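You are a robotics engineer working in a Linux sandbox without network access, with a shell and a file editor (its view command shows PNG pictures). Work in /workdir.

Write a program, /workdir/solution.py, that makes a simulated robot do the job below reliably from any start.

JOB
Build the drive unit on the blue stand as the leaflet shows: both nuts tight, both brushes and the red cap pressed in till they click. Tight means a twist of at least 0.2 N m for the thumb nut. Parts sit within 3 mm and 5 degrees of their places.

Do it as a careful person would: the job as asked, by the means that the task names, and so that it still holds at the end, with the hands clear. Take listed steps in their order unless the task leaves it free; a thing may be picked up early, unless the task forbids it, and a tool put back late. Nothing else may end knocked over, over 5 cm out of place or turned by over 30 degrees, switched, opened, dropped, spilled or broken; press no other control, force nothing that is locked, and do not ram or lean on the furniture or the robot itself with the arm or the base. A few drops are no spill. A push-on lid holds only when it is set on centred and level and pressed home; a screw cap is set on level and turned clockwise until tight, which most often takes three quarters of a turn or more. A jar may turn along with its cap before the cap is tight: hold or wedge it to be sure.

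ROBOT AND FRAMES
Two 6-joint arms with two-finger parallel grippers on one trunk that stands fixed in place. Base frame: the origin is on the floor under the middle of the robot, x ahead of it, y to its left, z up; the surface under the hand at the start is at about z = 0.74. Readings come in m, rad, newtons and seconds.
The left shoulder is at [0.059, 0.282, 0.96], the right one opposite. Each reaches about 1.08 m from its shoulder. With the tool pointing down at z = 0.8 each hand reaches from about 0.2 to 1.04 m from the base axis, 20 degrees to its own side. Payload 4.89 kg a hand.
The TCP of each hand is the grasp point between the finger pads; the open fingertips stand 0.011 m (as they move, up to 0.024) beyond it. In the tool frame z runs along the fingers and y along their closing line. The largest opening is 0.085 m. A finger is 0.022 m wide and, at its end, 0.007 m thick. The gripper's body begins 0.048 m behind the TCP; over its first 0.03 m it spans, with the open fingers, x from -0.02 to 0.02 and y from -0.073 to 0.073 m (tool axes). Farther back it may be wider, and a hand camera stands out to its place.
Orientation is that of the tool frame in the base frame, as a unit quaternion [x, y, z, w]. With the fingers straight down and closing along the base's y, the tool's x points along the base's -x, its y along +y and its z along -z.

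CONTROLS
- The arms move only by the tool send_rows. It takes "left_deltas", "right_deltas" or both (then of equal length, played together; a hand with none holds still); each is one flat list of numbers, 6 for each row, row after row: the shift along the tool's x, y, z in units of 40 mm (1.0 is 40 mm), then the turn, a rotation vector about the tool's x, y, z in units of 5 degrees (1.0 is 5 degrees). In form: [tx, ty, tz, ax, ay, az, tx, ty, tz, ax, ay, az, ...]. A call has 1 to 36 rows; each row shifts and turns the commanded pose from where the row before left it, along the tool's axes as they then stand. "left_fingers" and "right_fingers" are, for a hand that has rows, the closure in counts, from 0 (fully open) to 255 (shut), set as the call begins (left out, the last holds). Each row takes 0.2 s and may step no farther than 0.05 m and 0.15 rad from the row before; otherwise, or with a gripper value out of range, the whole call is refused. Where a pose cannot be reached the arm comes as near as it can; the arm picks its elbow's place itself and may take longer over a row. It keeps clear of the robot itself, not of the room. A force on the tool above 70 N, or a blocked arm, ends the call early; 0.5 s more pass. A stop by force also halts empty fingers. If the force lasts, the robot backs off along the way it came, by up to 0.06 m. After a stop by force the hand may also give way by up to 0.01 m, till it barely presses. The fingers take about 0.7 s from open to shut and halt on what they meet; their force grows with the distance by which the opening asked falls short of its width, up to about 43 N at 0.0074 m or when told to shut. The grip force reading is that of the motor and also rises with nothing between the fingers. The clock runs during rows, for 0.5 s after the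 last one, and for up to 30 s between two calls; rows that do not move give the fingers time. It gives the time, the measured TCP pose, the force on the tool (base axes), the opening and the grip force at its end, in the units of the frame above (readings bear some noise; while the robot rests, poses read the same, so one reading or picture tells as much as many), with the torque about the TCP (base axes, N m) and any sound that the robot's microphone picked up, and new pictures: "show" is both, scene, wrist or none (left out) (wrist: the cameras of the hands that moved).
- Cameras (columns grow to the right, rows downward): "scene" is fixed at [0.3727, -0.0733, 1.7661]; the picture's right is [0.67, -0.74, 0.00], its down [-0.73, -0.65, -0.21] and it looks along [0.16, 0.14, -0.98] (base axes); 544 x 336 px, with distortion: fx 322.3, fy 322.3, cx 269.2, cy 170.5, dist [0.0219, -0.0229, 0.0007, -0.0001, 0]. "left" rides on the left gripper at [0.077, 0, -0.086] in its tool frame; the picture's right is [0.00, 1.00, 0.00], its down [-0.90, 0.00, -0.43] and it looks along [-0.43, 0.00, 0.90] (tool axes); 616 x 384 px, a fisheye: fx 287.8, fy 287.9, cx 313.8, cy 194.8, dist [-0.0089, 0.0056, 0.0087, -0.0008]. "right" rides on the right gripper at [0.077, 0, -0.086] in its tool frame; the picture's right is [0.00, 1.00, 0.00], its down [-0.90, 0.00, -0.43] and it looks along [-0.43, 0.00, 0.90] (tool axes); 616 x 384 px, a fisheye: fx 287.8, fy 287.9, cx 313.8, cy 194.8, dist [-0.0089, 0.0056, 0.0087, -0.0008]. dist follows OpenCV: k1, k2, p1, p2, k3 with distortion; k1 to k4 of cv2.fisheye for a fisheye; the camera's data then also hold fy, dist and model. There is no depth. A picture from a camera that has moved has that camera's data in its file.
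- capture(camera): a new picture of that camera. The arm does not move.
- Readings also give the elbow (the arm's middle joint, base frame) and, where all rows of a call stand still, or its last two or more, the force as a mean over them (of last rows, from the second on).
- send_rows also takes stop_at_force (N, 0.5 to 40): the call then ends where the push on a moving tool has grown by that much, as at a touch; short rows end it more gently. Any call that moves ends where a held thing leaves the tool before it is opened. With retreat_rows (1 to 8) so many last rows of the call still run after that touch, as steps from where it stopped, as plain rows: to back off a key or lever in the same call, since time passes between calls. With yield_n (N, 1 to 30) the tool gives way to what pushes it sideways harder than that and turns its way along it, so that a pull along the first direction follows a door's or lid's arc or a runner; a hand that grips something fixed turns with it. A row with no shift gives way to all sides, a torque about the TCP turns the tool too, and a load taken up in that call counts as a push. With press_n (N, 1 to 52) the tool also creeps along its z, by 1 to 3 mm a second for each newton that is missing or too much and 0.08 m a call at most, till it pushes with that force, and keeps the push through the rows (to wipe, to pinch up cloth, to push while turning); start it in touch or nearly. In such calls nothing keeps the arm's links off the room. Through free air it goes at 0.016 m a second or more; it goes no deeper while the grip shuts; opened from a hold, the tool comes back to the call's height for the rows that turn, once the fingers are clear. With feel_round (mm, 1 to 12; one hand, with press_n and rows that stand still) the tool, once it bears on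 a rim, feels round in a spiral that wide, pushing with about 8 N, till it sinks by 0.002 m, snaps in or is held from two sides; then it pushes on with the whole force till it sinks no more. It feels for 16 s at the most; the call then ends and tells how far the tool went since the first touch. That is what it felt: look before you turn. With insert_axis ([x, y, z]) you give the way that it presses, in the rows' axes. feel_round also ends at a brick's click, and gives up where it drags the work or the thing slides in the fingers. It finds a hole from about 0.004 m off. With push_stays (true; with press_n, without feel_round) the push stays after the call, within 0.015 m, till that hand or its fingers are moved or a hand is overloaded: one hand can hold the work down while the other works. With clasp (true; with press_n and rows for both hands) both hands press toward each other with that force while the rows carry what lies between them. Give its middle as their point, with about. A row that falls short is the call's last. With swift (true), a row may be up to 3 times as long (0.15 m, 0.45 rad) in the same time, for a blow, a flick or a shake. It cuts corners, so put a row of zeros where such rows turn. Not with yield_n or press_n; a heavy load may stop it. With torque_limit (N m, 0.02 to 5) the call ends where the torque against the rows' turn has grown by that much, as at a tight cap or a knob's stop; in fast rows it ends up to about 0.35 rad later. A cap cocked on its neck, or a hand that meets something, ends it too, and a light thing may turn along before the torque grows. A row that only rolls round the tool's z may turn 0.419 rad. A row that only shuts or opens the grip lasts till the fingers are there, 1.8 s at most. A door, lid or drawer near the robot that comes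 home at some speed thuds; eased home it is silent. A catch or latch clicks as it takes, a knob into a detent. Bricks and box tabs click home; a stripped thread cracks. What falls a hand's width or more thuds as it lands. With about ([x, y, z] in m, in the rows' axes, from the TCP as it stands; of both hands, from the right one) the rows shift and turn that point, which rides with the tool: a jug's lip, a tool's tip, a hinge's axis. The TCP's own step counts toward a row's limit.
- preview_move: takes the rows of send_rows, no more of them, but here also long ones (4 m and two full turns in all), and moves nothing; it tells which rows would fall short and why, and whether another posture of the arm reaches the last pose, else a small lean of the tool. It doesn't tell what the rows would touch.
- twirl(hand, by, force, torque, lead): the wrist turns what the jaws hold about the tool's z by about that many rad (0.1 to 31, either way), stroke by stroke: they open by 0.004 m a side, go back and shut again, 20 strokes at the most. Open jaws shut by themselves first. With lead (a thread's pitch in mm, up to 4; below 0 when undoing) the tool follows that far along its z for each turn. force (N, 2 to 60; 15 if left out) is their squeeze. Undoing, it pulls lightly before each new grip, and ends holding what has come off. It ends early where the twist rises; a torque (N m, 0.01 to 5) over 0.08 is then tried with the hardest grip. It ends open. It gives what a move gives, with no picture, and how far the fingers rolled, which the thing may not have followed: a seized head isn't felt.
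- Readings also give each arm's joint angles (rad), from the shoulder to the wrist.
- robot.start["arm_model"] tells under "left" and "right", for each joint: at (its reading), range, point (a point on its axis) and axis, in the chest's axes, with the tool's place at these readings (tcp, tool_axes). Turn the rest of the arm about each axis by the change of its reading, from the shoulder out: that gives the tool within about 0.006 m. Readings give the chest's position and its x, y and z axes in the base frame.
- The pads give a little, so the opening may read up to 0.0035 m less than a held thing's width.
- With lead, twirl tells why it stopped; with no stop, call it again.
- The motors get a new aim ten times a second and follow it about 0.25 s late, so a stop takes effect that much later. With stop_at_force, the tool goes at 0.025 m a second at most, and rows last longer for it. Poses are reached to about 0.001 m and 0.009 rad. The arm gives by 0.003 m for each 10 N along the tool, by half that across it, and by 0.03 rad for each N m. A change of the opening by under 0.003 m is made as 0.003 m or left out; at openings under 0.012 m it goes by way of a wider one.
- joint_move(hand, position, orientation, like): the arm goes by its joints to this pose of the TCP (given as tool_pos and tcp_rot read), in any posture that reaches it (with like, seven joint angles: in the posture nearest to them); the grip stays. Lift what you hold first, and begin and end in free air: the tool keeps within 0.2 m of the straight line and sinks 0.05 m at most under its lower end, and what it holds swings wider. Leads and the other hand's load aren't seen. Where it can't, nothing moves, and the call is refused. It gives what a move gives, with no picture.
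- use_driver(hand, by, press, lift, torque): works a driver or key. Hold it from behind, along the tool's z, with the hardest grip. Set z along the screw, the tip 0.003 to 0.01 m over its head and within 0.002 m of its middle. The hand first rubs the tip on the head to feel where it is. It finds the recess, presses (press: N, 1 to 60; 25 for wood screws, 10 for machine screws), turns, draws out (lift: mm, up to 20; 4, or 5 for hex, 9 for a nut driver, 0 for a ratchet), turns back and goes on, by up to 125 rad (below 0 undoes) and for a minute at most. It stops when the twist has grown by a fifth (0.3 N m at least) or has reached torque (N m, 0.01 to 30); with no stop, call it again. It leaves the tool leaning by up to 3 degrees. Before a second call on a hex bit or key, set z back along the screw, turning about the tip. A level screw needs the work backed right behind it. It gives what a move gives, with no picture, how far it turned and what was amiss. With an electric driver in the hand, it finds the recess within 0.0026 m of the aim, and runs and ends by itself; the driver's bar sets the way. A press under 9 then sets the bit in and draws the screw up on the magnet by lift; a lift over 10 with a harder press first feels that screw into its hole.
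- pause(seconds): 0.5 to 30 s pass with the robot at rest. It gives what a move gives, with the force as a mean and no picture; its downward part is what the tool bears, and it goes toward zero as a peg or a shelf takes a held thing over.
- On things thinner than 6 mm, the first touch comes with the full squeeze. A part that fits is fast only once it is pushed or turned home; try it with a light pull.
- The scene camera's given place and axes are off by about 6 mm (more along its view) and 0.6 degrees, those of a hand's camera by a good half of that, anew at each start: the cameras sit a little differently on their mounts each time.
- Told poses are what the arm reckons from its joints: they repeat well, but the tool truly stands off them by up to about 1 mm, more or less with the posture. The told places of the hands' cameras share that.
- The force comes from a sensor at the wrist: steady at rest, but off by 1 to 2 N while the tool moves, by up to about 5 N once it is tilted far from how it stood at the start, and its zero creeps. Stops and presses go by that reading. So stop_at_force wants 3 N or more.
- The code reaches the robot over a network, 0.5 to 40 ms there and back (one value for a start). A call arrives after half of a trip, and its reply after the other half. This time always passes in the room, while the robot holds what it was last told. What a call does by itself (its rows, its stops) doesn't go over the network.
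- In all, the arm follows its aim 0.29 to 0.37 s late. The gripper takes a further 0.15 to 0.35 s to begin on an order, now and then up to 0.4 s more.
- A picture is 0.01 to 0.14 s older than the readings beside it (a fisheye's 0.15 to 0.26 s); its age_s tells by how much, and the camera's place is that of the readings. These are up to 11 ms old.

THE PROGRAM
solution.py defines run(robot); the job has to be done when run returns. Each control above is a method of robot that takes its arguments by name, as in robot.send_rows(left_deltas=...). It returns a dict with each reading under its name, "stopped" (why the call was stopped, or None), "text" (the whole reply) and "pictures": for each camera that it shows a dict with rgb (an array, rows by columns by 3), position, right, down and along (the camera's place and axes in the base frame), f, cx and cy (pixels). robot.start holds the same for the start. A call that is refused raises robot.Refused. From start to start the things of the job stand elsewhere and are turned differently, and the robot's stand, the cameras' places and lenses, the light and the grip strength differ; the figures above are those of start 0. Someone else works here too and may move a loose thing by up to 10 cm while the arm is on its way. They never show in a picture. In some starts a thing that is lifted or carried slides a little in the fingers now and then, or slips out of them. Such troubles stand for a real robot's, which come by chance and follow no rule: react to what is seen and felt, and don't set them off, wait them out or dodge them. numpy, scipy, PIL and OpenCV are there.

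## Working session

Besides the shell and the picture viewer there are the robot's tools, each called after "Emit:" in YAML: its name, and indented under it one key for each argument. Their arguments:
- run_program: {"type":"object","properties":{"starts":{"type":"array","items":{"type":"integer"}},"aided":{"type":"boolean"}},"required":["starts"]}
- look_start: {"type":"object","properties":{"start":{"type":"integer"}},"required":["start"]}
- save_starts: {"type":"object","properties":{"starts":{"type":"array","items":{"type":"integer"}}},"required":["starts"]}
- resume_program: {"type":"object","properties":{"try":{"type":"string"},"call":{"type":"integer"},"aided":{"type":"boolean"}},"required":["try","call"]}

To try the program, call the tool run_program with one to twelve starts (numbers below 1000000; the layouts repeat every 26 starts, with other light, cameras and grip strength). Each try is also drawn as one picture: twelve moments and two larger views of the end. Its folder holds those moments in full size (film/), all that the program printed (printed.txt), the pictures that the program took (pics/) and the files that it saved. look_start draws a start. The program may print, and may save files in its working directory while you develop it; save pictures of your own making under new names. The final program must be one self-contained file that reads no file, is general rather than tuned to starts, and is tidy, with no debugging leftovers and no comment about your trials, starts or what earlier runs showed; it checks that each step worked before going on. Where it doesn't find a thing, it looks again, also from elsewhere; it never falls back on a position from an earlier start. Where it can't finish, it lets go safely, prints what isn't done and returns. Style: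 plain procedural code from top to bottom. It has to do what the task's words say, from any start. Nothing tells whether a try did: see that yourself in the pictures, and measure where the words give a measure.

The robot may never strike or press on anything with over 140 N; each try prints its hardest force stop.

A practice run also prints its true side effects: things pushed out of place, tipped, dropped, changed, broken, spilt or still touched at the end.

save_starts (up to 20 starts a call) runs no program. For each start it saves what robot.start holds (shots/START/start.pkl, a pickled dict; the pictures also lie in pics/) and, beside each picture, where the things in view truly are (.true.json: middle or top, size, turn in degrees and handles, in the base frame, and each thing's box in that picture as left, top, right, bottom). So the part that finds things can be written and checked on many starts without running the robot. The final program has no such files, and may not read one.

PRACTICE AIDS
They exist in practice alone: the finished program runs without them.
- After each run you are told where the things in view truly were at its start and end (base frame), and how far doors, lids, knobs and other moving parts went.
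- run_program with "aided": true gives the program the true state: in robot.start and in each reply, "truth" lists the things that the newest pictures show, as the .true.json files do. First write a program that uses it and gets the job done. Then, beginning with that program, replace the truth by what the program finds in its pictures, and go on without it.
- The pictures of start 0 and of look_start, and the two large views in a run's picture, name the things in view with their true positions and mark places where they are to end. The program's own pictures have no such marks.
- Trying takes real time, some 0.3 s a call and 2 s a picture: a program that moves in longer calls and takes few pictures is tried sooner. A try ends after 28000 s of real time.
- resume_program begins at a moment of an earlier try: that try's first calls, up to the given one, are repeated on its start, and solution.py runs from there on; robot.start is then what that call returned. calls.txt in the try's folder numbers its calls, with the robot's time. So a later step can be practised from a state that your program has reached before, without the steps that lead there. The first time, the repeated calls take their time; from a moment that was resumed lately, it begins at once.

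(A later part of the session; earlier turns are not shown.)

Emit:
run_program:
  starts: [104,105,123,124]

```text
start 104: the program ran to its end; ended at 1330 s after 665 calls; force stops 0; side effects: none; picture: runs/037_start104/film.png
truly, at the start (base frame, m): end shield middle [0.674, 0.248, 0.803], turned 65.0 degrees; field stack middle [0.723, 0.439, 0.763], turned 60.0 degrees; motor armature middle [0.55, 0.184, 0.76], turned -68.0 degrees; brush bracket middle [0.693, -0.021, 0.762], turned 92.0 degrees; ball bearing middle [0.536, -0.027, 0.759], turned -85.0 degrees; short sleeve middle [0.539, 0.509, 0.753], turned -179.0 degrees; long sleeve middle [0.495, 0.41, 0.766], turned -9.0 degrees; thick washer middle [0.422, 0.391, 0.758], turned -80.0 degrees; ball bearing middle [0.541, -0.08, 0.759], turned -85.0 degrees; short sleeve middle [0.744, 0.297, 0.753], turned 141.0 degrees; long sleeve middle [0.624, 0.322, 0.757], turned 12.0 degrees; thick washer middle [0.432, 0.338, 0.758], turned -79.0 degrees; shaft collar middle [0.377, -0.01, 0.747], turned -4.0 degrees; cooling fan middle [0.383, -0.163, 0.746], turned -138.0 degrees; belt pulley middle [0.443, 0.091, 0.749], turned 32.0 degrees; thumb nut middle [0.658, 0.08, 0.747], turned -18.0 degrees
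truly, at the end (base frame, m): end shield middle [0.565, 0.1, 0.843], turned -90.0 degrees; field stack middle [0.564, 0.1, 0.83], turned 90.0 degrees; motor armature middle [0.565, 0.1, 0.85], turned -107.0 degrees; brush bracket middle [0.564, 0.1, 0.878], turned 90.0 degrees; ball bearing middle [0.565, 0.1, 0.892], turned -85.0 degrees; short sleeve middle [0.525, 0.1, 0.801], turned 50.0 degrees; long sleeve middle [0.603, 0.1, 0.862], turned -59.0 degrees; thick washer middle [0.526, 0.1, 0.889], turned -79.0 degrees; ball bearing middle [0.565, 0.1, 0.792], turned -97.0 degrees; short sleeve middle [0.603, 0.1, 0.801], turned 137.0 degrees; long sleeve middle [0.526, 0.1, 0.862], turned 1.0 degrees; thick washer middle [0.603, 0.1, 0.889], turned -81.0 degrees; shaft collar middle [0.565, 0.1, 0.904], turned -3.0 degrees; cooling fan middle [0.565, 0.1, 0.918], turned -148.0 degrees; belt pulley middle [0.565, 0.1, 0.933], turned 34.0 degrees; thumb nut middle [0.604, 0.1, 0.898], turned -40.0 degrees
Setback: the right arm was stopped: stopped in row 6 (right hand): the held thing left the tool; the commanded pose is now the measured one
Setback: the left arm was stopped: stopped in row 6 (left hand): the held thing left the tool; the commanded pose is now the measured one
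Setback: the right arm was stopped: stopped in row 5 (right hand): the held thing left the tool; the commanded pose is now the measured one
The drive unit is built.

start 105: the program ran to its end; ended at 1253 s after 623 calls; force stops 0; side effects: none; picture: runs/037_start105/film.png
truly, at the start (base frame, m): end shield middle [0.73, 0.186, 0.803], turned -100.0 degrees; field stack middle [0.668, 0.34, 0.763], turned -84.0 degrees; motor armature middle [0.587, 0.134, 0.76], turned -66.0 degrees; brush bracket middle [0.707, 0.066, 0.756], turned -180.0 degrees; ball bearing middle [0.582, -0.074, 0.759], turned -90.0 degrees; short sleeve middle [0.687, 0.263, 0.753], turned 35.0 degrees; long sleeve middle [0.733, 0.251, 0.757], turned -148.0 degrees; thick washer middle [0.505, 0.335, 0.758], turned -89.0 degrees; ball bearing middle [0.582, -0.128, 0.759], turned -90.0 degrees; short sleeve middle [0.58, 0.204, 0.762], turned 165.0 degrees; long sleeve middle [0.507, 0.396, 0.757], turned -29.0 degrees; thick washer middle [0.506, 0.281, 0.758], turned -90.0 degrees; shaft collar middle [0.563, -0.281, 0.749], turned -179.0 degrees; cooling fan middle [0.497, 0.086, 0.746], turned -111.0 degrees; belt pulley middle [0.432, 0.006, 0.749], turned -145.0 degrees; thumb nut middle [0.429, 0.232, 0.747], turned 39.0 degrees
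truly, at the end (base frame, m): end shield middle [0.615, 0.05, 0.843], turned -90.0 degrees; field stack middle [0.615, 0.05, 0.83], turned -90.0 degrees; motor armature middle [0.615, 0.05, 0.85], turned -155.0 degrees; brush bracket middle [0.615, 0.05, 0.878], turned 90.0 degrees; ball bearing middle [0.615, 0.05, 0.892], turned -89.0 degrees; short sleeve middle [0.655, 0.051, 0.801], turned 35.0 degrees; long sleeve middle [0.654, 0.05, 0.862], turned -148.0 degrees; thick washer middle [0.654, 0.05, 0.889], turned -90.0 degrees; ball bearing middle [0.615, 0.05, 0.792], turned -89.0 degrees; short sleeve middle [0.576, 0.051, 0.801], turned 165.0 degrees; long sleeve middle [0.576, 0.05, 0.862], turned -29.0 degrees; thick washer middle [0.577, 0.05, 0.889], turned -90.0 degrees; shaft collar middle [0.615, 0.05, 0.904], turned -76.0 degrees; cooling fan middle [0.615, 0.05, 0.918], turned -118.0 degrees; belt pulley middle [0.615, 0.05, 0.933], turned -143.0 degrees; thumb nut middle [0.576, 0.05, 0.898], turned 29.0 degrees
Setback: the left arm was stopped: stopped in row 5 (left hand): the held thing left the tool; the commanded pose is now the measured one
The drive unit is built.

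start 123: the program ran to its end; ended at 514 s after 238 calls; force stops 0; side effects: none; picture: runs/037_start123/film.png
truly, at the start (base frame, m): end shield middle [0.733, 0.189, 0.803], turned 100.0 degrees; field stack middle [0.731, 0.328, 0.763], turned 68.0 degrees; motor armature middle [0.734, -0.151, 0.763], turned 169.0 degrees; brush bracket middle [0.722, -0.051, 0.763], turned -118.0 degrees; ball bearing middle [0.594, -0.073, 0.759], turned -89.0 degrees; short sleeve middle [0.761, 0.083, 0.753], turned -107.0 degrees; long sleeve middle [0.494, 0.02, 0.757], turned -38.0 degrees; thick washer middle [0.493, 0.345, 0.758], turned -105.0 degrees; ball bearing middle [0.596, -0.127, 0.759], turned -89.0 degrees; short sleeve middle [0.64, 0.291, 0.753], turned -17.0 degrees; long sleeve middle [0.521, 0.415, 0.757], turned -119.0 degrees; thick washer middle [0.479, 0.292, 0.758], turned -105.0 degrees; shaft collar middle [0.423, -0.28, 0.747], turned 168.0 degrees; cooling fan middle [0.418, 0.0, 0.746], turned -13.0 degrees; belt pulley middle [0.474, 0.078, 0.749], turned -137.0 degrees; thumb nut middle [0.582, 0.085, 0.753], turned 26.0 degrees
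truly, at the end (base frame, m): end shield middle [0.615, 0.05, 0.843], turned 91.0 degrees; field stack middle [0.614, 0.05, 0.83], turned 91.0 degrees; motor armature middle [0.733, -0.11, 0.769], turned 174.0 degrees; brush bracket middle [0.696, -0.007, 0.756], turned -131.0 degrees; ball bearing middle [0.594, -0.073, 0.759], turned -89.0 degrees; short sleeve middle [0.654, 0.051, 0.801], turned -107.0 degrees; long sleeve middle [0.494, 0.02, 0.757], turned -38.0 degrees; thick washer middle [0.493, 0.345, 0.758], turned -105.0 degrees; ball bearing middle [0.615, 0.05, 0.792], turned -98.0 degrees; short sleeve middle [0.575, 0.049, 0.801], turned -16.0 degrees; long sleeve middle [0.521, 0.415, 0.757], turned -119.0 degrees; thick washer middle [0.479, 0.292, 0.758], turned -105.0 degrees; shaft collar middle [0.423, -0.28, 0.747], turned 168.0 degrees; cooling fan middle [0.418, 0.0, 0.746], turned -13.0 degrees; belt pulley middle [0.474, 0.078, 0.749], turned -137.0 degrees; thumb nut middle [0.615, 0.219, 0.747], turned 27.0 degrees
Setback: the right arm was stopped: stopped in row 5 (right hand): the held thing left the tool; the commanded pose is now the measured one
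Setback: there is no way to take hold of the armature
Setback: there is no way to take hold of the armature
Setback: there is no way to take hold of the armature
Setback: there is no way to take hold of the armature
Setback: there is no way to take hold of the armature
Setback: there is no way to take hold of the armature
Setback: there is no way to take hold of the armature
Not finished: could not fit the armature. These parts are not fitted or not fast: armature, long sleeve, long sleeve, bracket, bearing, washer, washer, nut, nut, brush, brush, collar, fan, pulley, cap.

start 124: the program ran to its end; ended at 1156 s after 592 calls; force stops 0; side effects: none; picture: runs/037_start124/film.png
truly, at the start (base frame, m): end shield middle [0.653, 0.159, 0.803], turned -3.0 degrees; field stack middle [0.719, 0.3, 0.763], turned -50.0 degrees; motor armature middle [0.703, -0.194, 0.76], turned 84.0 degrees; brush bracket middle [0.743, -0.087, 0.757], turned 173.0 degrees; ball bearing middle [0.587, -0.136, 0.759], turned -98.0 degrees; short sleeve middle [0.535, -0.07, 0.753], turned -72.0 degrees; long sleeve middle [0.547, 0.338, 0.757], turned 141.0 degrees; thick washer middle [0.507, 0.281, 0.758], turned -90.0 degrees; ball bearing middle [0.579, -0.19, 0.759], turned -98.0 degrees; short sleeve middle [0.456, 0.081, 0.753], turned 70.0 degrees; long sleeve middle [0.637, 0.247, 0.757], turned 122.0 degrees; thick washer middle [0.507, 0.227, 0.758], turned -90.0 degrees; shaft collar middle [0.406, 0.123, 0.747], turned 47.0 degrees; cooling fan middle [0.716, 0.015, 0.746], turned 131.0 degrees; belt pulley middle [0.421, -0.084, 0.749], turned -159.0 degrees; thumb nut middle [0.42, 0.263, 0.747], turned 86.0 degrees
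truly, at the end (base frame, m): end shield middle [0.615, 0.0, 0.843], turned 91.0 degrees; field stack middle [0.615, 0.0, 0.83], turned -89.0 degrees; motor armature middle [0.615, 0.0, 0.85], turned 12.0 degrees; brush bracket middle [0.615, 0.0, 0.878], turned 90.0 degrees; ball bearing middle [0.615, 0.0, 0.892], turned -111.0 degrees; short sleeve middle [0.576, 0.0, 0.801], turned -72.0 degrees; long sleeve middle [0.653, 0.0, 0.862], turned 142.0 degrees; thick washer middle [0.576, -0.001, 0.889], turned -90.0 degrees; ball bearing middle [0.615, 0.0, 0.792], turned -84.0 degrees; short sleeve middle [0.654, 0.001, 0.801], turned 71.0 degrees; long sleeve middle [0.576, 0.0, 0.862], turned 123.0 degrees; thick washer middle [0.654, 0.0, 0.889], turned -90.0 degrees; shaft collar middle [0.615, 0.001, 0.904], turned 49.0 degrees; cooling fan middle [0.615, 0.0, 0.918], turned 122.0 degrees; belt pulley middle [0.615, 0.001, 0.933], turned -158.0 degrees; thumb nut middle [0.654, 0.0, 0.898], turned 72.0 degrees
The drive unit is built.
```

```bash
cd /workdir && ls runs/037_start123 && ls runs/037_start123/pics | tail -40 && tail -70 runs/037_start123/calls.txt | cut -c1-220
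```

```text
calls.txt
film
film.png
pics
printed.txt
solution.py
182_left.json
182_left.png
185_left.json
185_left.png
191_left.json
191_left.png
197_left.json
197_left.png
199_left.json
199_left.png
201_left.json
201_left.png
203_left.json
203_left.png
210_left.json
210_left.png
215_left.json
215_left.png
219_right.json
219_right.png
221_right.json
221_right.png
223_right.json
223_right.png
234_right.json
234_right.png
236_right.json
236_right.png
238_right.json
238_right.png
240_right.json
240_right.png
245_right.json
245_right.png
247_right.json
247_right.png
249_right.json
249_right.png
251_right.json
251_right.png
169 336.3 s send_rows
170 336.3 s capture
171 339.8 s send_rows
172 339.8 s capture
173 341.4 s send_rows
174 343.2 s send_rows
175 345.0 s send_rows
176 346.9 s send_rows
177 350.7 s send_rows
178 350.8 s capture
179 352.6 s send_rows
180 357.8 s send_rows
181 358.8 s send_rows
182 360.4 s send_rows
183 360.4 s capture
184 367.3 s send_rows
185 373.1 s send_rows
186 373.1 s capture
187 375.4 s send_rows
188 375.4 s capture
189 378.2 s send_rows
190 378.3 s capture
191 379.8 s send_rows
192 381.6 s send_rows
193 383.4 s send_rows
194 385.3 s send_rows
195 386.8 s send_rows
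196 388.4 s pause
197 389.8 s send_rows
198 391.2 s send_rows
199 395.5 s send_rows
200 395.5 s capture
201 397.8 s send_rows
202 397.8 s capture
203 400.1 s send_rows
204 400.1 s capture
205 402.4 s send_rows
206 402.4 s capture
207 407.7 s send_rows
208 408.9 s send_rows
209 419.4 s send_rows
210 419.4 s capture
211 421.7 s send_rows
212 421.7 s capture
213 424.0 s send_rows
214 424.0 s capture
215 426.3 s send_rows
216 426.4 s capture
217 437.2 s pause
218 438.4 s send_rows
219 439.6 s send_rows
220 447.5 s pause
221 448.8 s send_rows
222 450.0 s send_rows
223 458.4 s pause
224 459.6 s send_rows
225 460.9 s send_rows
226 468.1 s pause
227 469.3 s send_rows
228 470.5 s send_rows
229 481.2 s pause
230 482.4 s send_rows
231 483.6 s send_rows
232 493.4 s pause
233 494.6 s send_rows
234 495.8 s send_rows
235 506.2 s pause
236 507.4 s send_rows
237 508.6 s send_rows
238 513.5 s send_rows
```

View /workdir/runs/037_start123/film.png

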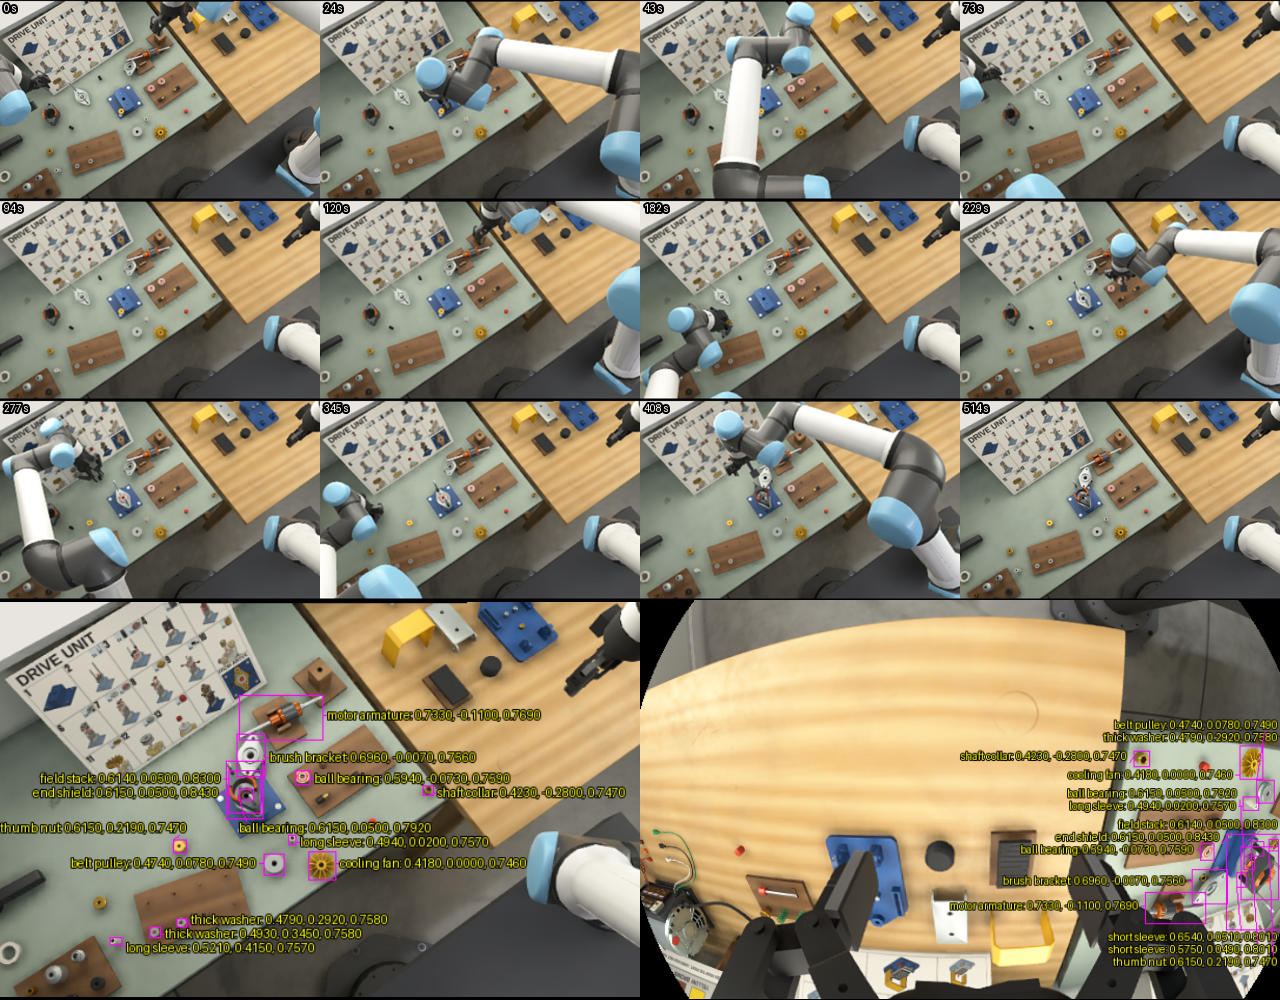

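```bash
cd /workdir && cat src/75_grasp.py src/80_pick.py
```

```text
# ---------------------------------------------------------------- choosing a grip

def band(width, low, high, least=3.0, spins=(0,), aside=0.0, droop=0, grazing=False, pitches=(0, 180)):
    """A stretch along a part where the pads may hold it: its width, its ends, how much of it they must cover.

    Its pitches are the least and the greatest angle between the fingers and the part's axis.
    A heavy part that is held far from its middle may droop in the grip by the given angle.
    For a grazing grip the fingertips go on down till they touch what the part lies on.
    """
    return Record(width=width, low=low, high=high, least=least, spins=spins, aside=aside, droop=droop, grazing=grazing,
                  pitches=pitches)


SKIM = 1.4
ACROSS = (90, 77, 103, 62, 118)
BANDS = {"shield": [band(5.7, 92, 126, 18, (0, 180), ROD, pitches=(0, 30)),
                    band(5.7, 14, 46, 18, (0, 180), ROD, pitches=(45, 135))],
         "field": [band(56, 8, 38, 10, ACROSS)],
         "armature": [band(23.6, 108, 128.5, 13, droop=30, pitches=(0, 75)), band(39.3, 76, 94, 17)],
         "bracket": [band(56.5, 18, 25.2, 6, ACROSS)], "bearing": [band(30, 0, 9)],
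         "short sleeve": [band(12.7, 0, 27, 7)], "long sleeve": [band(12.9, 0, 35, 7)],
         "washer": [band(18, 0, 2.4, 2.3), band(18, 0, 2.4 + SKIM, 0.9, grazing=True)],
         "nut": [band(25, 6, 14.5)], "brush": [band(13.7, 18.6, 35.4, 7)], "collar": [band(17.8, 0, 14.8, 5)],
         "fan": [band(56, 0, 12, 7)], "pulley": [band(40, 0, 18)], "cap": [band(17, 0, 11.7)]}
FLANGED = ("shield", "field", "bracket")
LARGE = FLANGED + ("armature",)
EITHER_WAY_UP = ("short sleeve", "long sleeve", "bearing", "field", "washer", "collar", "pulley")
GAP = 10
MOST_LEAN = 61
MARGIN_COSTS = {1: 6.0, 2: 3.0, 3: 1.5, 5: 0.5, 9: 0.0}


@functools.cache
def grips(kind):
    """Poses of a part in the tool's frame in which the pads can hold it, the best first."""
    options = []
    for zone, pitch, depth in itertools.product(BANDS[kind], range(-165, 181, 15), (-3, -1, 1, 3, 5.5, 8, 11, 14, 17)):
        tip, length = tip_reach(zone.width), zone.high - zone.low
        cosine, sine = np.cos(np.radians(pitch)), abs(np.sin(np.radians(pitch)))
        levels = np.linspace(zone.low - 1, zone.high + 2, int(np.clip(length + 2, 4, 10 if length < 20 else 7)))
        levels = [SKIM + depth * cosine + 11 * sine] if zone.grazing else levels + 1.4 * (depth - 3) * cosine
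        for spin, level in itertools.product(zone.spins, levels if pitch % 180 or depth == 3 else ()):
            pads = (tip - depth) * Z
            pose = shift(pads) @ turn((180 - pitch) * Y) @ turn(spin * Z) @ shift((0, -zone.aside, -level))
            points = apply(pose, np.linspace((0, zone.aside, zone.low), (0, zone.aside, zone.high), 40))
            held = (np.abs(points[:, 0]) < 10) & (points[:, 2] < tip - 0.7) & (points[:, 2] > tip - 34)
            if length * held.mean() >= zone.least and zone.pitches[0] <= abs(pitch) <= zone.pitches[1]:
                cost = (min(1, 20 / length) / held.mean() + abs(spin - zone.spins[0]) % 180 / 30 + zone.droop / 15
                        + (pitch != 0) / 2 + 2 * zone.grazing)
                options.append(Record(pose=pose, pitch=pitch, width=zone.width, droop=zone.droop, grazing=zone.grazing,
                                      pads=points[held].mean(0) if zone.grazing else pads, cost=cost))
    return sorted(options, key=lambda grip: grip.cost + abs(grip.pitch) / 30)


def alike(kind, pose, turned_over=False):
    """The poses in which a part looks the same as in the given one."""
    if kind not in FLANGED + ("fan",):
        pose = frame(pose[:3, 3], pose[:3, 2], np.cross(Z, pose[:3, 2]) if abs(pose[2, 2]) < 0.995 else None)
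    step = 180 if kind in FLANGED else 45 if kind == "brush" else 30 if kind == "fan" else 10
    poses = [pose @ turn(spin * Z) for spin in range(0, 360, step)]
    if turned_over and kind in EITHER_WAY_UP:
        poses += [pose @ turn(180 * Y, SHAPES[kind].middle) for pose in poses]
    return poses


def relief(points, middle):
    """Height maps of the surroundings of a place, grown sideways by each of the margins."""
    corner = middle[:2] - 300
    near = points[np.all(np.abs(points[:, :2] - middle[:2]) < 299, 1)]
    heights = np.full((600, 600), BENCH, np.float32)
    np.maximum.at(heights, tuple(np.round(near[:, :2] - corner).astype(int).T), near[:, 2])
    maps = [cv2.dilate(heights, cv2.getStructuringElement(cv2.MORPH_ELLIPSE, (2 * margin + 1,) * 2))
            for margin in MARGIN_COSTS]
    return Record(corner=corner, tall=points[points[:, 2] > BENCH + 15], maps=np.stack(maps, -1).reshape(-1, len(maps)))


def lifts_needed(ground, body, tool):
    """For each margin, how far the hand must stay above a pose to clear the ground."""
    points = apply(tool, body)
    cells = np.clip(points[:, :2] - ground.corner + 0.5, 0, 599).astype(int)
    return np.maximum(0, np.max(ground.maps.take(600 * cells[:, 0] + cells[:, 1], 0).T.copy() - points[:, 2], 1) + 1.2)


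def strain(hand, tool):
    arm = posture(hand, tool)
    return (max(0, 40 - arm.spare) / 25 + max(0, abs(arm.roll) - 130) / 40 + 8 * max(0, arm.askew - 0.8)
            + 7 * max(0, hand.side * tool[1, 2] - 0.55))


def best_station(hands, tools, ground, body, most_lean, most_lift, now=None):
    """For each hand, the best of several poses for the tool at one place."""
    options, best = [], {}
    for tool in tools:
        lean = angle_between(tool[:3, 2], -Z)
        if lean <= most_lean:
            turning = 0.15 * (1 + tool[0, 0]) if now is None else min(2, angle_between(tool[:3, 1], now[:3, 1]) / 8)
            lifts = lifts_needed(ground, body, tool)
            costs = np.where(lifts <= most_lift, list(MARGIN_COSTS.values()) + lifts / 15, np.inf)
            if costs.min() < np.inf:
                options.append(Record(tool=tool, lift=lifts[costs.argmin()],
                                      cost=costs.min() + lean / 30 + 4 * abs(tool[2, 1]) + turning))
    for hand, option in itertools.product(hands, sorted(options, key=lambda option: option.cost)):
        tool = shift(option.lift * Z) @ option.tool
        to_beat = best[hand].cost if hand in best else np.inf
        if (option.cost < to_beat and option.cost + strain(hand, tool) < to_beat and within_reach(hand, tool)
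                and within_reach(hand, shift(50 * Z) @ tool) and arm_room(hand, tool, ground.tall) > 4):
            best[hand] = Record(tool=option.tool, lift=option.lift, cost=option.cost + strain(hand, tool))
    return best


def least_lean(poses, grip):
    return np.degrees(np.arccos(min(1, np.max(-np.array(poses)[:, 2, :3] @ grip[2, :3]))))


def plan_move(cell, thing, seat):
    """The hand, the grip and the poses that best bring a thing to a seat, or None."""
    others, targets = obstacles(cell, thing), seat.poses
    here, there = relief(np.vstack([others, cell.snags]), middle_of(thing)), relief(others, targets[0][:3, 3])
    sources, best = alike(thing.kind, thing.pose, True), None
    for grip in grips(thing.kind):
        droop = np.sign(grip.pitch) * min(grip.droop * norm(thing.pose[:2, 2]), max(0, abs(grip.pitch) - 25))
        carried = turn(droop * Y, grip.pads) @ grip.pose
        leans = least_lean(sources, grip.pose), least_lean(targets, carried)
        if (leans[0] > MOST_LEAN or leans[1] > seat.lean or best and grip.cost + sum(leans) / 30 + 0.3 >= best.cost
                or hand_room(np.eye(4), grip.width + 3, apply(grip.pose, SHAPES[thing.kind].skin)) < 1.2):
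            continue
        body = swept_hand(grip.width, grip.width + GAP)
        picks = best_station(cell.hands, sources @ inverse(grip.pose), here, body, MOST_LEAN, 0.3)
        places = best_station(picks, targets @ inverse(carried), there, body, seat.lean, seat.drop) if picks else {}
        for hand, place in places.items():
            cost = grip.cost + picks[hand].cost + place.cost + 0.3 * (hand is not nearer_hand(cell, middle_of(thing)))
            if best is None or cost < best.cost:
                best = Record(thing=thing, seat=seat, hand=hand, grip=grip, pick=picks[hand].tool,
                              target=place.tool @ carried, drop=place.lift, cost=cost, pick_cost=picks[hand].cost)
    return best


def plan_setting(cell, plan):
    """Chooses the part's turn in its seat anew, as the hand now holds it. Tells whether there is any."""
    hand, seat = plan.hand, plan.seat
    ground, body = relief(obstacles(cell), seat.poses[0][:3, 3]), swept_hand(plan.grip.width, plan.grip.width + GAP)
    tools = seat.poses @ inverse(hand.grip)
    place = best_station([hand], tools, ground, body, seat.lean + 10, seat.drop + 1.5, hand.aim).get(hand)
    if place:
        plan.target, plan.drop = place.tool @ hand.grip, min(place.lift, seat.drop)
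    return place is not None


# ---------------------------------------------------------------- picking up

def straight(start, goal, step):
    count = int(norm(goal[:3, 3] - start[:3, 3]) / step + norm(turn_of(inverse(start) @ goal)) / 4) + 1
    return [between(start, goal, share) for share in np.linspace(0, 1, count + 1)[1:]]


def feel_to(cell, hand, goal, step, force):
    """Goes straight to a goal unless it touches something on the way. Tells whether it did."""
    return send(cell, hand, straight(hand.aim, goal, step) + [goal], stop_at_force=force)


def seen_again(thing, views, known):
    """The thing as new pictures show it, if it has at most rolled a little or fallen over."""
    shape = SHAPES[thing.kind]
    seen = examine(thing.kind, [thing.pose], views, known)
    if seen.score < 0.8:
        distances = (4, 8.5, 14, 20) if shape.radius > 35 and seen.score < 0.6 else (4, 8.5)
        moves = [distance * heading(way + 4 * distance) for distance in distances for way in range(0, 360, 45)]
        seen = examine(thing.kind, [seen.pose] + [shift(way) @ thing.pose for way in moves], views, known)
    if seen.score < 0.8 and shape.radius < 17:
        poses = [shift(middle_of(seen)) @ way @ shift(-shape.middle)
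                 for ways in resting_ways([0, 90, 180], step=30) for way in ways]
        fallen = examine(thing.kind, poses, views, known)
        seen = examine(thing.kind, [seen.pose, shift(middle_of(fallen) - middle_of(thing)) @ thing.pose], views, known)
        if fallen.score > seen.score + 0.04 * (fallen.pose[2, 2] < seen.pose[2, 2]):
            seen = fallen
    return seen


def near_alike(seen, thing, leeway):
    """Turns what was seen to the most like of its equal poses, and tells whether it then agrees with the thing."""
    seen.pose = max(alike(seen.kind, seen.pose, True), key=lambda pose: np.sum(pose[:3, :3] * thing.pose[:3, :3]))
    if seen.kind not in FLANGED:
        seen.pose = frame(seen.pose[:3, 3], seen.pose[:3, 2], (seen if seen.kind == "fan" else thing).pose[:3, 1])
    moved, turned = norm(middle_of(seen) - middle_of(thing)), norm(turn_of(seen.pose @ inverse(thing.pose)))
    return moved < 2.5 * leeway and turned < 5 * leeway


def neighbours_nudged(cell, plan, views):
    """Notes anew where the things beside the grasp are, if any has been nudged, and tells whether so."""
    nudged = False
    for other in things_near(neighbours(cell, plan.thing), plan.pick[:3, 3], 30):
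        known = [thing for thing in cell.things if thing is not other]
        score = likeness(other.kind, other.pose, views, neighbours(cell, other)) if other.state == "loose" else 1
        if score < 0.55:
            seen = seen_again(other, views, known)
            note("neighbour", other.kind, score, seen.score, middle_of(seen) - middle_of(other))
            if seen.score > max(0.55, score + 0.16):
                other.pose, nudged = seen.pose, True
    return nudged


def look_closely(cell, plan, leeway=1.0):
    """Looks at the thing from above and from just before the grasp. Tells whether the plan still holds."""
    hand, thing = plan.hand, plan.thing
    known = [other for other in cell.things if other is not thing]
    over = viewpoint(middle_of(thing), 180, yaw_and_lean(plan.pick)[0])
    views = [look_from(cell, hand, over @ shift(70 * side * Y), plan.grip.width + GAP) for side in BOTH]
    seen = seen_again(thing, views, known)
    if seen.score > 0.45 and near_alike(seen, thing, leeway) and not neighbours_nudged(cell, plan, views):
        travel(cell, hand, plan.pick @ shift(-28 * Z))
        views.append(look(cell, hand))
        seen = examine(thing.kind, [seen.pose], views, known)
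    last = likeness(thing.kind, seen.pose, views[-1:], neighbours(cell, thing))
    note("closely", middle_of(seen) - middle_of(thing), seen.score, last, keep=(thing.kind, views[-1], seen.pose))
    if seen.score < 0.5 or last < 0.3:
        cell.things.remove(thing)
        cell.mirages.append(middle_of(thing))
        search_round(cell, thing.kind, middle_of(thing))
        return False
    holds = near_alike(seen, thing, leeway) and len(views) > 2
    plan.pick = seen.pose @ inverse(thing.pose) @ plan.pick
    thing.pose, thing.score = seen.pose, seen.score
    return holds


def snagged(cell, plan):
    """Where the fingers are stopped a second time, something is taken to lie under their tips."""
    hand = plan.hand
    tips = [(x, side * (hand.opening / 2 + 3), tip_reach(hand.opening)) for x in (-8, 0, 8) for side in BOTH]
    if norm(cell.last_stop - hand.pose[:3, 3]) < 20:
        cell.snags = np.vstack([cell.snags, apply(hand.pose, tips)])
    cell.last_stop = hand.pose[:3, 3]
    send(cell, hand, straight(hand.aim, plan.pick @ shift(-22 * Z), 8))
    return Setback(f"the fingers met something on their way to the {plan.thing.kind}")


def centred(grip, pads):
    """A grip as it is once the pads have closed on the part and squared it."""
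    axis = grip[:3, 2]
    return shift(-pads[1] * Y) @ turn(swing_to(axis, axis * (1, 0, 1)), pads) @ grip


def way_up(cell, plan):
    """The first step of a lift: a little up, and far enough outward to go on up without catching the unit."""
    hand, middle = plan.hand, cell.stand.pose[:3, 3]
    ground = relief(np.vstack([skin_of(thing) for thing in unit_so_far(cell)]), middle)
    body = np.vstack([swept_hand(plan.grip.width, plan.grip.width), apply(hand.grip, SHAPES[plan.thing.kind].skin)])
    outward = unit((middle_of(plan.thing) - middle) * (1, 1, 0))
    tools = [shift(25 * Z + distance * outward) @ hand.aim for distance in range(0, 45, 3)]
    return drawn_in(hand, min(tools, key=lambda tool: lifts_needed(ground, body, tool)[-1]))


def pick_up(cell, plan):
    hand, thing, grip, cell.plan = plan.hand, plan.thing, plan.grip, plan
    settle(cell, hand, plan.pick @ shift(-22 * Z), back=-plan.pick[:3, 2])
    if feel_to(cell, hand, plan.pick, 5, 6) and norm(hand.pose[:3, 3] - plan.pick[:3, 3]) > 2:
        raise snagged(cell, plan)
    if grip.grazing:
        feel_to(cell, hand, shift(-3.5 * Z) @ plan.pick, 1, 3.5)
    set_fingers(cell, hand, 0)
    note("grasp", hand=hand)
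    if abs(hand.opening - grip.width) > 2.5:
        set_fingers(cell, hand, max(hand.opening, grip.width) + GAP)
        raise Setback(f"the fingers missed the {thing.kind}")
    miss, cell.snags = inverse(hand.pose) @ plan.pick, NO_POINTS
    hand.held, hand.grip, thing.state = thing, centred(miss @ grip.pose, apply(miss, grip.pads)), "held"
    lifted = way_up(cell, plan)
    move(cell, hand, lifted, drawn_in(hand, shift((105 if grip.droop else 0) * Z) @ lifted), step=10)
    if grip.droop:
        hand.grip = seen_grip(cell, plan, [look(cell, hand)])[0]
```

```bash
cd /workdir && cat src/70_survey.py src/81_push.py src/86_recover.py
```

```text
# ---------------------------------------------------------------- getting to know the bench

KIT_RADIUS = 400


def look_from(cell, hand, tool, opening=85):
    """A picture from that pose, or from as much higher and nearer as it takes."""
    for _ in range(2):
        tool = above(cell, hand, drawn_in(hand, tool, 14))
    travel(cell, hand, tool, opening)
    return look(cell, hand)


def blue_patch(views):
    """The middle of the blue patch in front of the robot that is most like the stand's plate."""
    places = np.mgrid[350:900:4, -300:350:4, BENCH + 15:BENCH + 16][..., 0].transpose(1, 2, 0)
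    blue, seen = np.zeros((2, *places.shape[:2]))
    for view in views:
        pixels = project(view, places)
        weights = look_up(view.free, pixels) / norm(places - view.pose[:3, 3]) ** 2
        blue += weights * look_up(colour_layers(view), pixels, BLUE) / 255
        seen += weights
    blue = ndimage.gaussian_filter(blue / np.maximum(seen, 1e-12), 9)
    return places[np.unravel_index(blue.argmax(), blue.shape)] if blue.max() > 0.5 else None


def calibrate(cell, hand, place):
    """Learns the camera's true mount and colour cast from views round the stand, and gives the stand's pose."""
    views = [look_from(cell, hand, viewpoint(place, 285, yaw, lean)) for yaw, lean in (
        (0, (0, 0, 0)), (0, (24, 0, 0)), (0, (0, -24, 0)), (0, (-24, 0, 0)), (90, (0, -8, 0)), (-90, (0, -8, 0)))]
    hand.tint = bench_tint(views)
    for view in views:
        view.tint = hand.tint
    place = blue_patch(views)
    if place is None:
        raise Setback("the blue stand is not where it seemed to be")
    starts = [shift((place[0] + ahead, place[1], BENCH)) @ turn(yaw * Z)
              for yaw in range(0, 180, 15) for ahead in (-8, 0)]
    stands = [fit("stand", start, views[:1], (), (14, 10, 7, 4, 2), FLAT) for start in starts]
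    stand = max(stands, key=lambda pose: edge_match("stand", pose, views[:1]))
    hand.mount, stand = fit_mount(views, hand.mount, stand)
    if edge_match("stand", stand, views) < 0.5:
        raise Setback("the blue stand could not be made out")
    return stand


def find_stand(cell):
    cell.clutter = np.mgrid[300:960:12, -450:600:12, BENCH + 130:BENCH + 131].reshape(3, -1).T
    views = []
    for hand in cell.hands:
        views.append(make_view(cell.robot.start["pictures"][hand.name], hand))
        views[-1].tint = hand.tint = bench_tint(views[-1:])
    for ahead, aside in ((560, 0), (720, 0), (420, 0), (600, 200), (600, -200)):
        views.append(look_from(cell, cell.hands[1], tool_pose((ahead, aside, BENCH + 290))))
        place = blue_patch(views)
        if place is not None:
            stands = [calibrate(cell, hand, place) for hand in cell.hands[::-1]]
            cell.stand = Record(kind="stand", pose=stands[0].copy(), state="fixed")
            cell.stand.pose[:3, 3] = (stands[0][:3, 3] + stands[1][:3, 3]) / 2
            cell.things.append(cell.stand)
            for hand, stand in zip(cell.hands[::-1], stands):
                hand.offset = cell.stand.pose[:3, 3] - stand[:3, 3]
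                hand.aim = shift(hand.offset) @ hand.aim
            return
    raise Setback("the blue stand was not found")


def nearer_hand(cell, place):
    return min(cell.hands, key=lambda hand: norm(hand.base[:2] - place[:2]))


def survey_views(cell):
    """Pictures of the whole bench, from other places each time."""
    views, middle = [], cell.stand.pose[:3, 3] + 40 * min(cell.surveys, 1) * heading(110 * cell.surveys)
    cell.surveys += 1
    for column, aside in enumerate((400, 265, 130, -5, -140, -275)):
        for ahead in (-240, -125, -10, 105)[::-1 if column % 2 else 1]:
            hand, place = cell.hands[0 if aside > 0 else 1], middle + (ahead, aside, 0)
            views.append(look_from(cell, hand, viewpoint(place, 285, 0, off_axis=0)))
    return views


def grown(mask, millimetres):
    return ndimage.distance_transform_edt(~mask) * CELL <= millimetres if mask.any() else mask


def note_clutter(cell, volume, bench, behind):
    """Keeps points for what is no part of the kit: leaflets, bolts, pegs and whatever else covers the bench."""
    known = np.any([footprint(volume, thing) for thing in cell.things], 0)
    covered = bench & (volume.cells[GREEN, 0] < 60) & (volume.cells[AIR, 0] < 200) & (behind == 0) & ~grown(known, 10)
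    covered = ndimage.binary_opening(covered, iterations=2)[::2, ::2]
    places, behind = volume.places[::2, ::2], behind[::2, ::2]
    blocks = [np.column_stack([places[covered], np.full(covered.sum(), BENCH + height)]) for height in (15, 30, 45)]
    feet = places[(behind > 0) & (behind <= 2 * CELL)]
    blocks += [np.column_stack([feet + (0.66 * height - 2, 0), np.full(len(feet), BENCH + height)])
               for height in range(0, 260, 5)]
    blocks += [apply(cell.stand.pose, np.column_stack([circle(12, *bolt, 12), np.full(12, 8)])) for bolt in BOLTS]
    for board in cell.things:
        if board.kind == "board":
            rows = (-28, 32) if board.pose[1, 3] > cell.stand.pose[1, 3] else (32,)
            blocks += [apply(board.pose, np.column_stack([circle(5, x, y, 6), np.full(6, height)]))
                       for x in rows for y in (-81, -27, 27, 81) for height in (14, 19)]
    cell.clutter = np.vstack(blocks)


def other_kits(cell, volume, bench):
    """The cells of large wooden boards far from the stand, whose parts belong to other kits."""
    own = np.any([footprint(volume, thing) for thing in cell.things], 0)
    wood = ndimage.binary_opening(bench & (volume.cells[WOOD, 2] > 128) & ~grown(own, 25), iterations=3)
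    patches, count = ndimage.label(~grown(~grown(wood, 30), 30))
    boards = [number for number in range(1, count + 1) if np.sum(patches == number) * CELL ** 2 > 10000
              and norm(volume.places[patches == number].mean(0) - cell.stand.pose[:2, 3]) > KIT_RADIUS]
    return np.isin(patches, boards)


def missing(cell, kinds):
    kinds = list(kinds)
    for thing in cell.things:
        if thing.kind in kinds:
            kinds.remove(thing.kind)
    return kinds


def worth_searching(cell, places):
    """False where a part has twice seemed to be and a close look has shown none."""
    return sum((norm(places - mirage[:2]) < 10 for mirage in cell.mirages), np.zeros(places.shape[:2])) < 2


def survey(cell, afresh=True):
    """Looks over the whole bench: for all loose things afresh, or just for missing parts, however they have fallen."""
    views = survey_views(cell)
    if afresh:
        cell.things = [thing for thing in cell.things if thing.state != "loose"]
    middle = cell.stand.pose[:3, 3]
    volume = colour_volume(views, middle - (290, 400, 0), middle + (310, 560, 0))
    green = ndimage.binary_opening(volume.cells[GREEN, 0] > 180, iterations=3)
    bench = np.outer(green.mean(1) > 0.05, green.mean(0) > 0.1)
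    behind = backdrop(volume, cell.stand)
    allowed = bench & ~grown(behind > 0, 12)
    by_the_stand = allowed & (norm(volume.places - middle[:2]) < KIT_RADIUS)
    cell.things += find_things(volume, views, missing(cell, ("board", *FIXTURES)), cell.things, by_the_stand)
    allowed &= ~other_kits(cell, volume, bench)
    likely = allowed & worth_searching(cell, volume.places)
    cell.things += find_things(volume, views, missing(cell, KIT), cell.things, likely, fallen=not afresh)
    cell.things += find_things(volume, views, missing(cell, ("board", *FIXTURES)), cell.things, by_the_stand)
    note_clutter(cell, volume, bench, behind)
    cell.area = Record(places=volume.places, allowed=allowed)


def search_round(cell, kind, place):
    """Looks for a part round the place where it was last known to be."""
    middle = np.r_[place[:2], BENCH]
    hand = nearer_hand(cell, middle)
    views = [look_from(cell, hand, viewpoint(middle + (ahead, aside, 0), 270, 0, off_axis=0))
             for ahead, aside in ((-100, -70), (30, -70), (30, 70), (-100, 70))]
    low = np.maximum(0, (middle[:2] - 250 - cell.area.places[0, 0]) // CELL).astype(int)
    window = np.s_[low[0]:low[0] + 250, low[1]:low[1] + 250]
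    places = cell.area.places[window]
    volume = colour_volume(views, places[0, 0], places[-1, -1] + CELL / 2)
    allowed = cell.area.allowed[window] & (norm(places - middle[:2]) < 170) & worth_searching(cell, places)
    found = [thing for thing in find_things(volume, views, [kind], cell.things, allowed, True) if thing.score > 0.58]
    note("search", kind, [(middle_of(t).round(), round(t.score, 2), round(angle_between(t.pose[:3, 2], Z))) for t in found])
    cell.things += found
    return found


# ---------------------------------------------------------------- freeing a part that can't be gripped

def ways_into_the_open(cell, thing, walls):
    """Level shifts that take a part past all walls to a roomier place on the bench, the best first."""
    middle, radius, area = middle_of(thing), SHAPES[thing.kind].radius, cell.area
    beside, round_about = cKDTree(walls), cKDTree(walls[:, :2])
    inland = cKDTree(area.places[ndimage.binary_erosion(area.allowed, iterations=25)])
    least, options = min(beside.query(middle)[0], radius) - 1.5, []
    for angle, length in itertools.product(range(0, 360, 15), range(30, 130, 15)):
        path = middle + np.outer(np.arange(0, length + 1, 5), heading(angle))
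        if beside.query(path)[0].min() > least and inland.query(path[-1, :2])[0] < CELL:
            options.append((length / 8 - min(round_about.query(path[-1, :2])[0], radius + 30), angle, length))
    return [length * heading(angle) for _, angle, length in sorted(options)]


def plan_push(cell, thing):
    """A hand and four poses for its shut fingers: down beside a part, along the bench with it, and back up."""
    part, others, middle = skin_of(thing), obstacles(cell, thing), middle_of(thing)
    floor, ground, body = part[:, 2].min() + SKIM, relief(others, middle), swept_hand(0, 0)
    walls = others[others[:, 2] > floor]
    near = walls[norm(walls - middle) < 330]
    for way, lean, aside, side in itertools.product(ways_into_the_open(cell, thing, walls), (0, -25, 25, -45, 45),
                                                    (0, -7, 7), BOTH):
        along, lower = unit(way), 11 * np.sin(np.radians(lean))
        tips = middle + (np.min((part - middle) @ along) - 17) * along + (aside + lower) * np.cross(Z, along)
        start = (shift((*tips[:2], floor + abs(lower))) @ turn(lean * along) @ frame((0, 0, 0), -Z, side * along)
                 @ shift(-tip_reach(0) * Z))
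        tools = [start @ shift(-50 * Z), start, shift(way) @ start, shift(way) @ start @ shift(-50 * Z)]
        path = (tool for a, b in zip(tools, tools[1:]) for tool in straight(a, b, 12))
        if (hand_room(start, 0, near) > 2.5 and hand_room(start, 0, part) > 2.5
                and not any(lifts_needed(ground, body, tool)[-1] for tool in tools[::3])
                and all(hand_room(tool, 0, near) > 2.5 for tool in path)):
            for hand in (nearer_hand(cell, middle), nearer_hand(cell, middle).other):
                if all(within_reach(hand, tool) and arm_room(hand, tool, walls) > 8 for tool in tools):
                    return hand, tools
    raise Setback(f"there is no way to take hold of the {thing.kind}")


def work_free(cell, thing):
    """Looks again for a part that there is no way to grip. If it was found there before, pushes it out first."""
    place, cell.snags = middle_of(thing), NO_POINTS
    seen_before, cell.tight_spot = norm(place - cell.tight_spot) < 8, place
    if seen_before:
        hand, tools = plan_push(cell, thing)
        travel(cell, hand, above(cell, hand, tools[0]))
        set_fingers(cell, hand, 0)
        move(cell, hand, tools[0])
        if not feel_to(cell, hand, tools[1], 5, 5) or norm((hand.pose - tools[1])[:3, 3]) < 2:
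            feel_to(cell, hand, tools[2], 5, 10 if thing.kind in LARGE else 6)
        note("pushed", thing.kind, place - cell.stand.pose[:3, 3], (tools[2] - tools[1])[:3, 3], (hand.pose - tools[1])[:3, 3], hand=hand)
        place = place + (hand.pose - tools[1])[:3, 3]
        move(cell, hand, hand.aim @ shift(-50 * Z), step=12)
        rise(cell, hand)
    cell.things.remove(thing)
    search_round(cell, thing.kind, place)


# ---------------------------------------------------------------- after a setback

def put_back(cell, plan):
    """Lowers the held part to where it was taken from."""
    travel(cell, plan.hand, above(cell, plan.hand, plan.pick))
    feel_to(cell, plan.hand, plan.pick, 5, 8 if plan.thing.kind in LARGE else 4.5)
    let_go(cell, plan, plan.pick @ plan.grip.pose)


def empty_hand(cell, plan):
    back_out(cell, plan)
    for tilt in resting_tilts(plan.thing.kind) if plan.seat.entry else ():
        plan.seat = bench_seat(cell, plan.thing, tilt)
        if plan_setting(cell, plan):
            set_down(cell, plan)
            return
    put_back(cell, plan)


def account_for(cell, plan):
    """Finds out where a part has gone that left the fingers: into its seat, or onto the bench."""
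    hand, thing = plan.hand, plan.thing
    place = apply(hand.pose @ hand.grip, SHAPES[thing.kind].middle)
    over, guided = over_its_seat(plan, 12), over_its_seat(plan, 4) and way_left(plan) < plan.seat.entry - 5
    let_go(cell, plan, plan.target if over else plan.pick @ plan.grip.pose)
    score = seen_in_seat(cell, plan, views_of_seat(cell, plan))[0] + 0.14 * (thing.kind == "bearing") if over else 0
    note("account", place, over, guided, score)
    cell.things.remove(thing)
    if score > 0.58 or not search_round(cell, thing.kind, place) and (guided or score > 0.38):
        cell.things.append(thing)
        count_as_fitted(plan)


def recover(cell):
    """Gets both hands empty and clear again after a setback."""
    plan = cell.plan
    take_readings(cell, cell.robot.pause(seconds=1))
    if plan and plan.hand.held:
        (empty_hand if abs(plan.hand.opening - plan.grip.width) < 4 else account_for)(cell, plan)
    for hand in cell.hands:
        rise(cell, hand)
```

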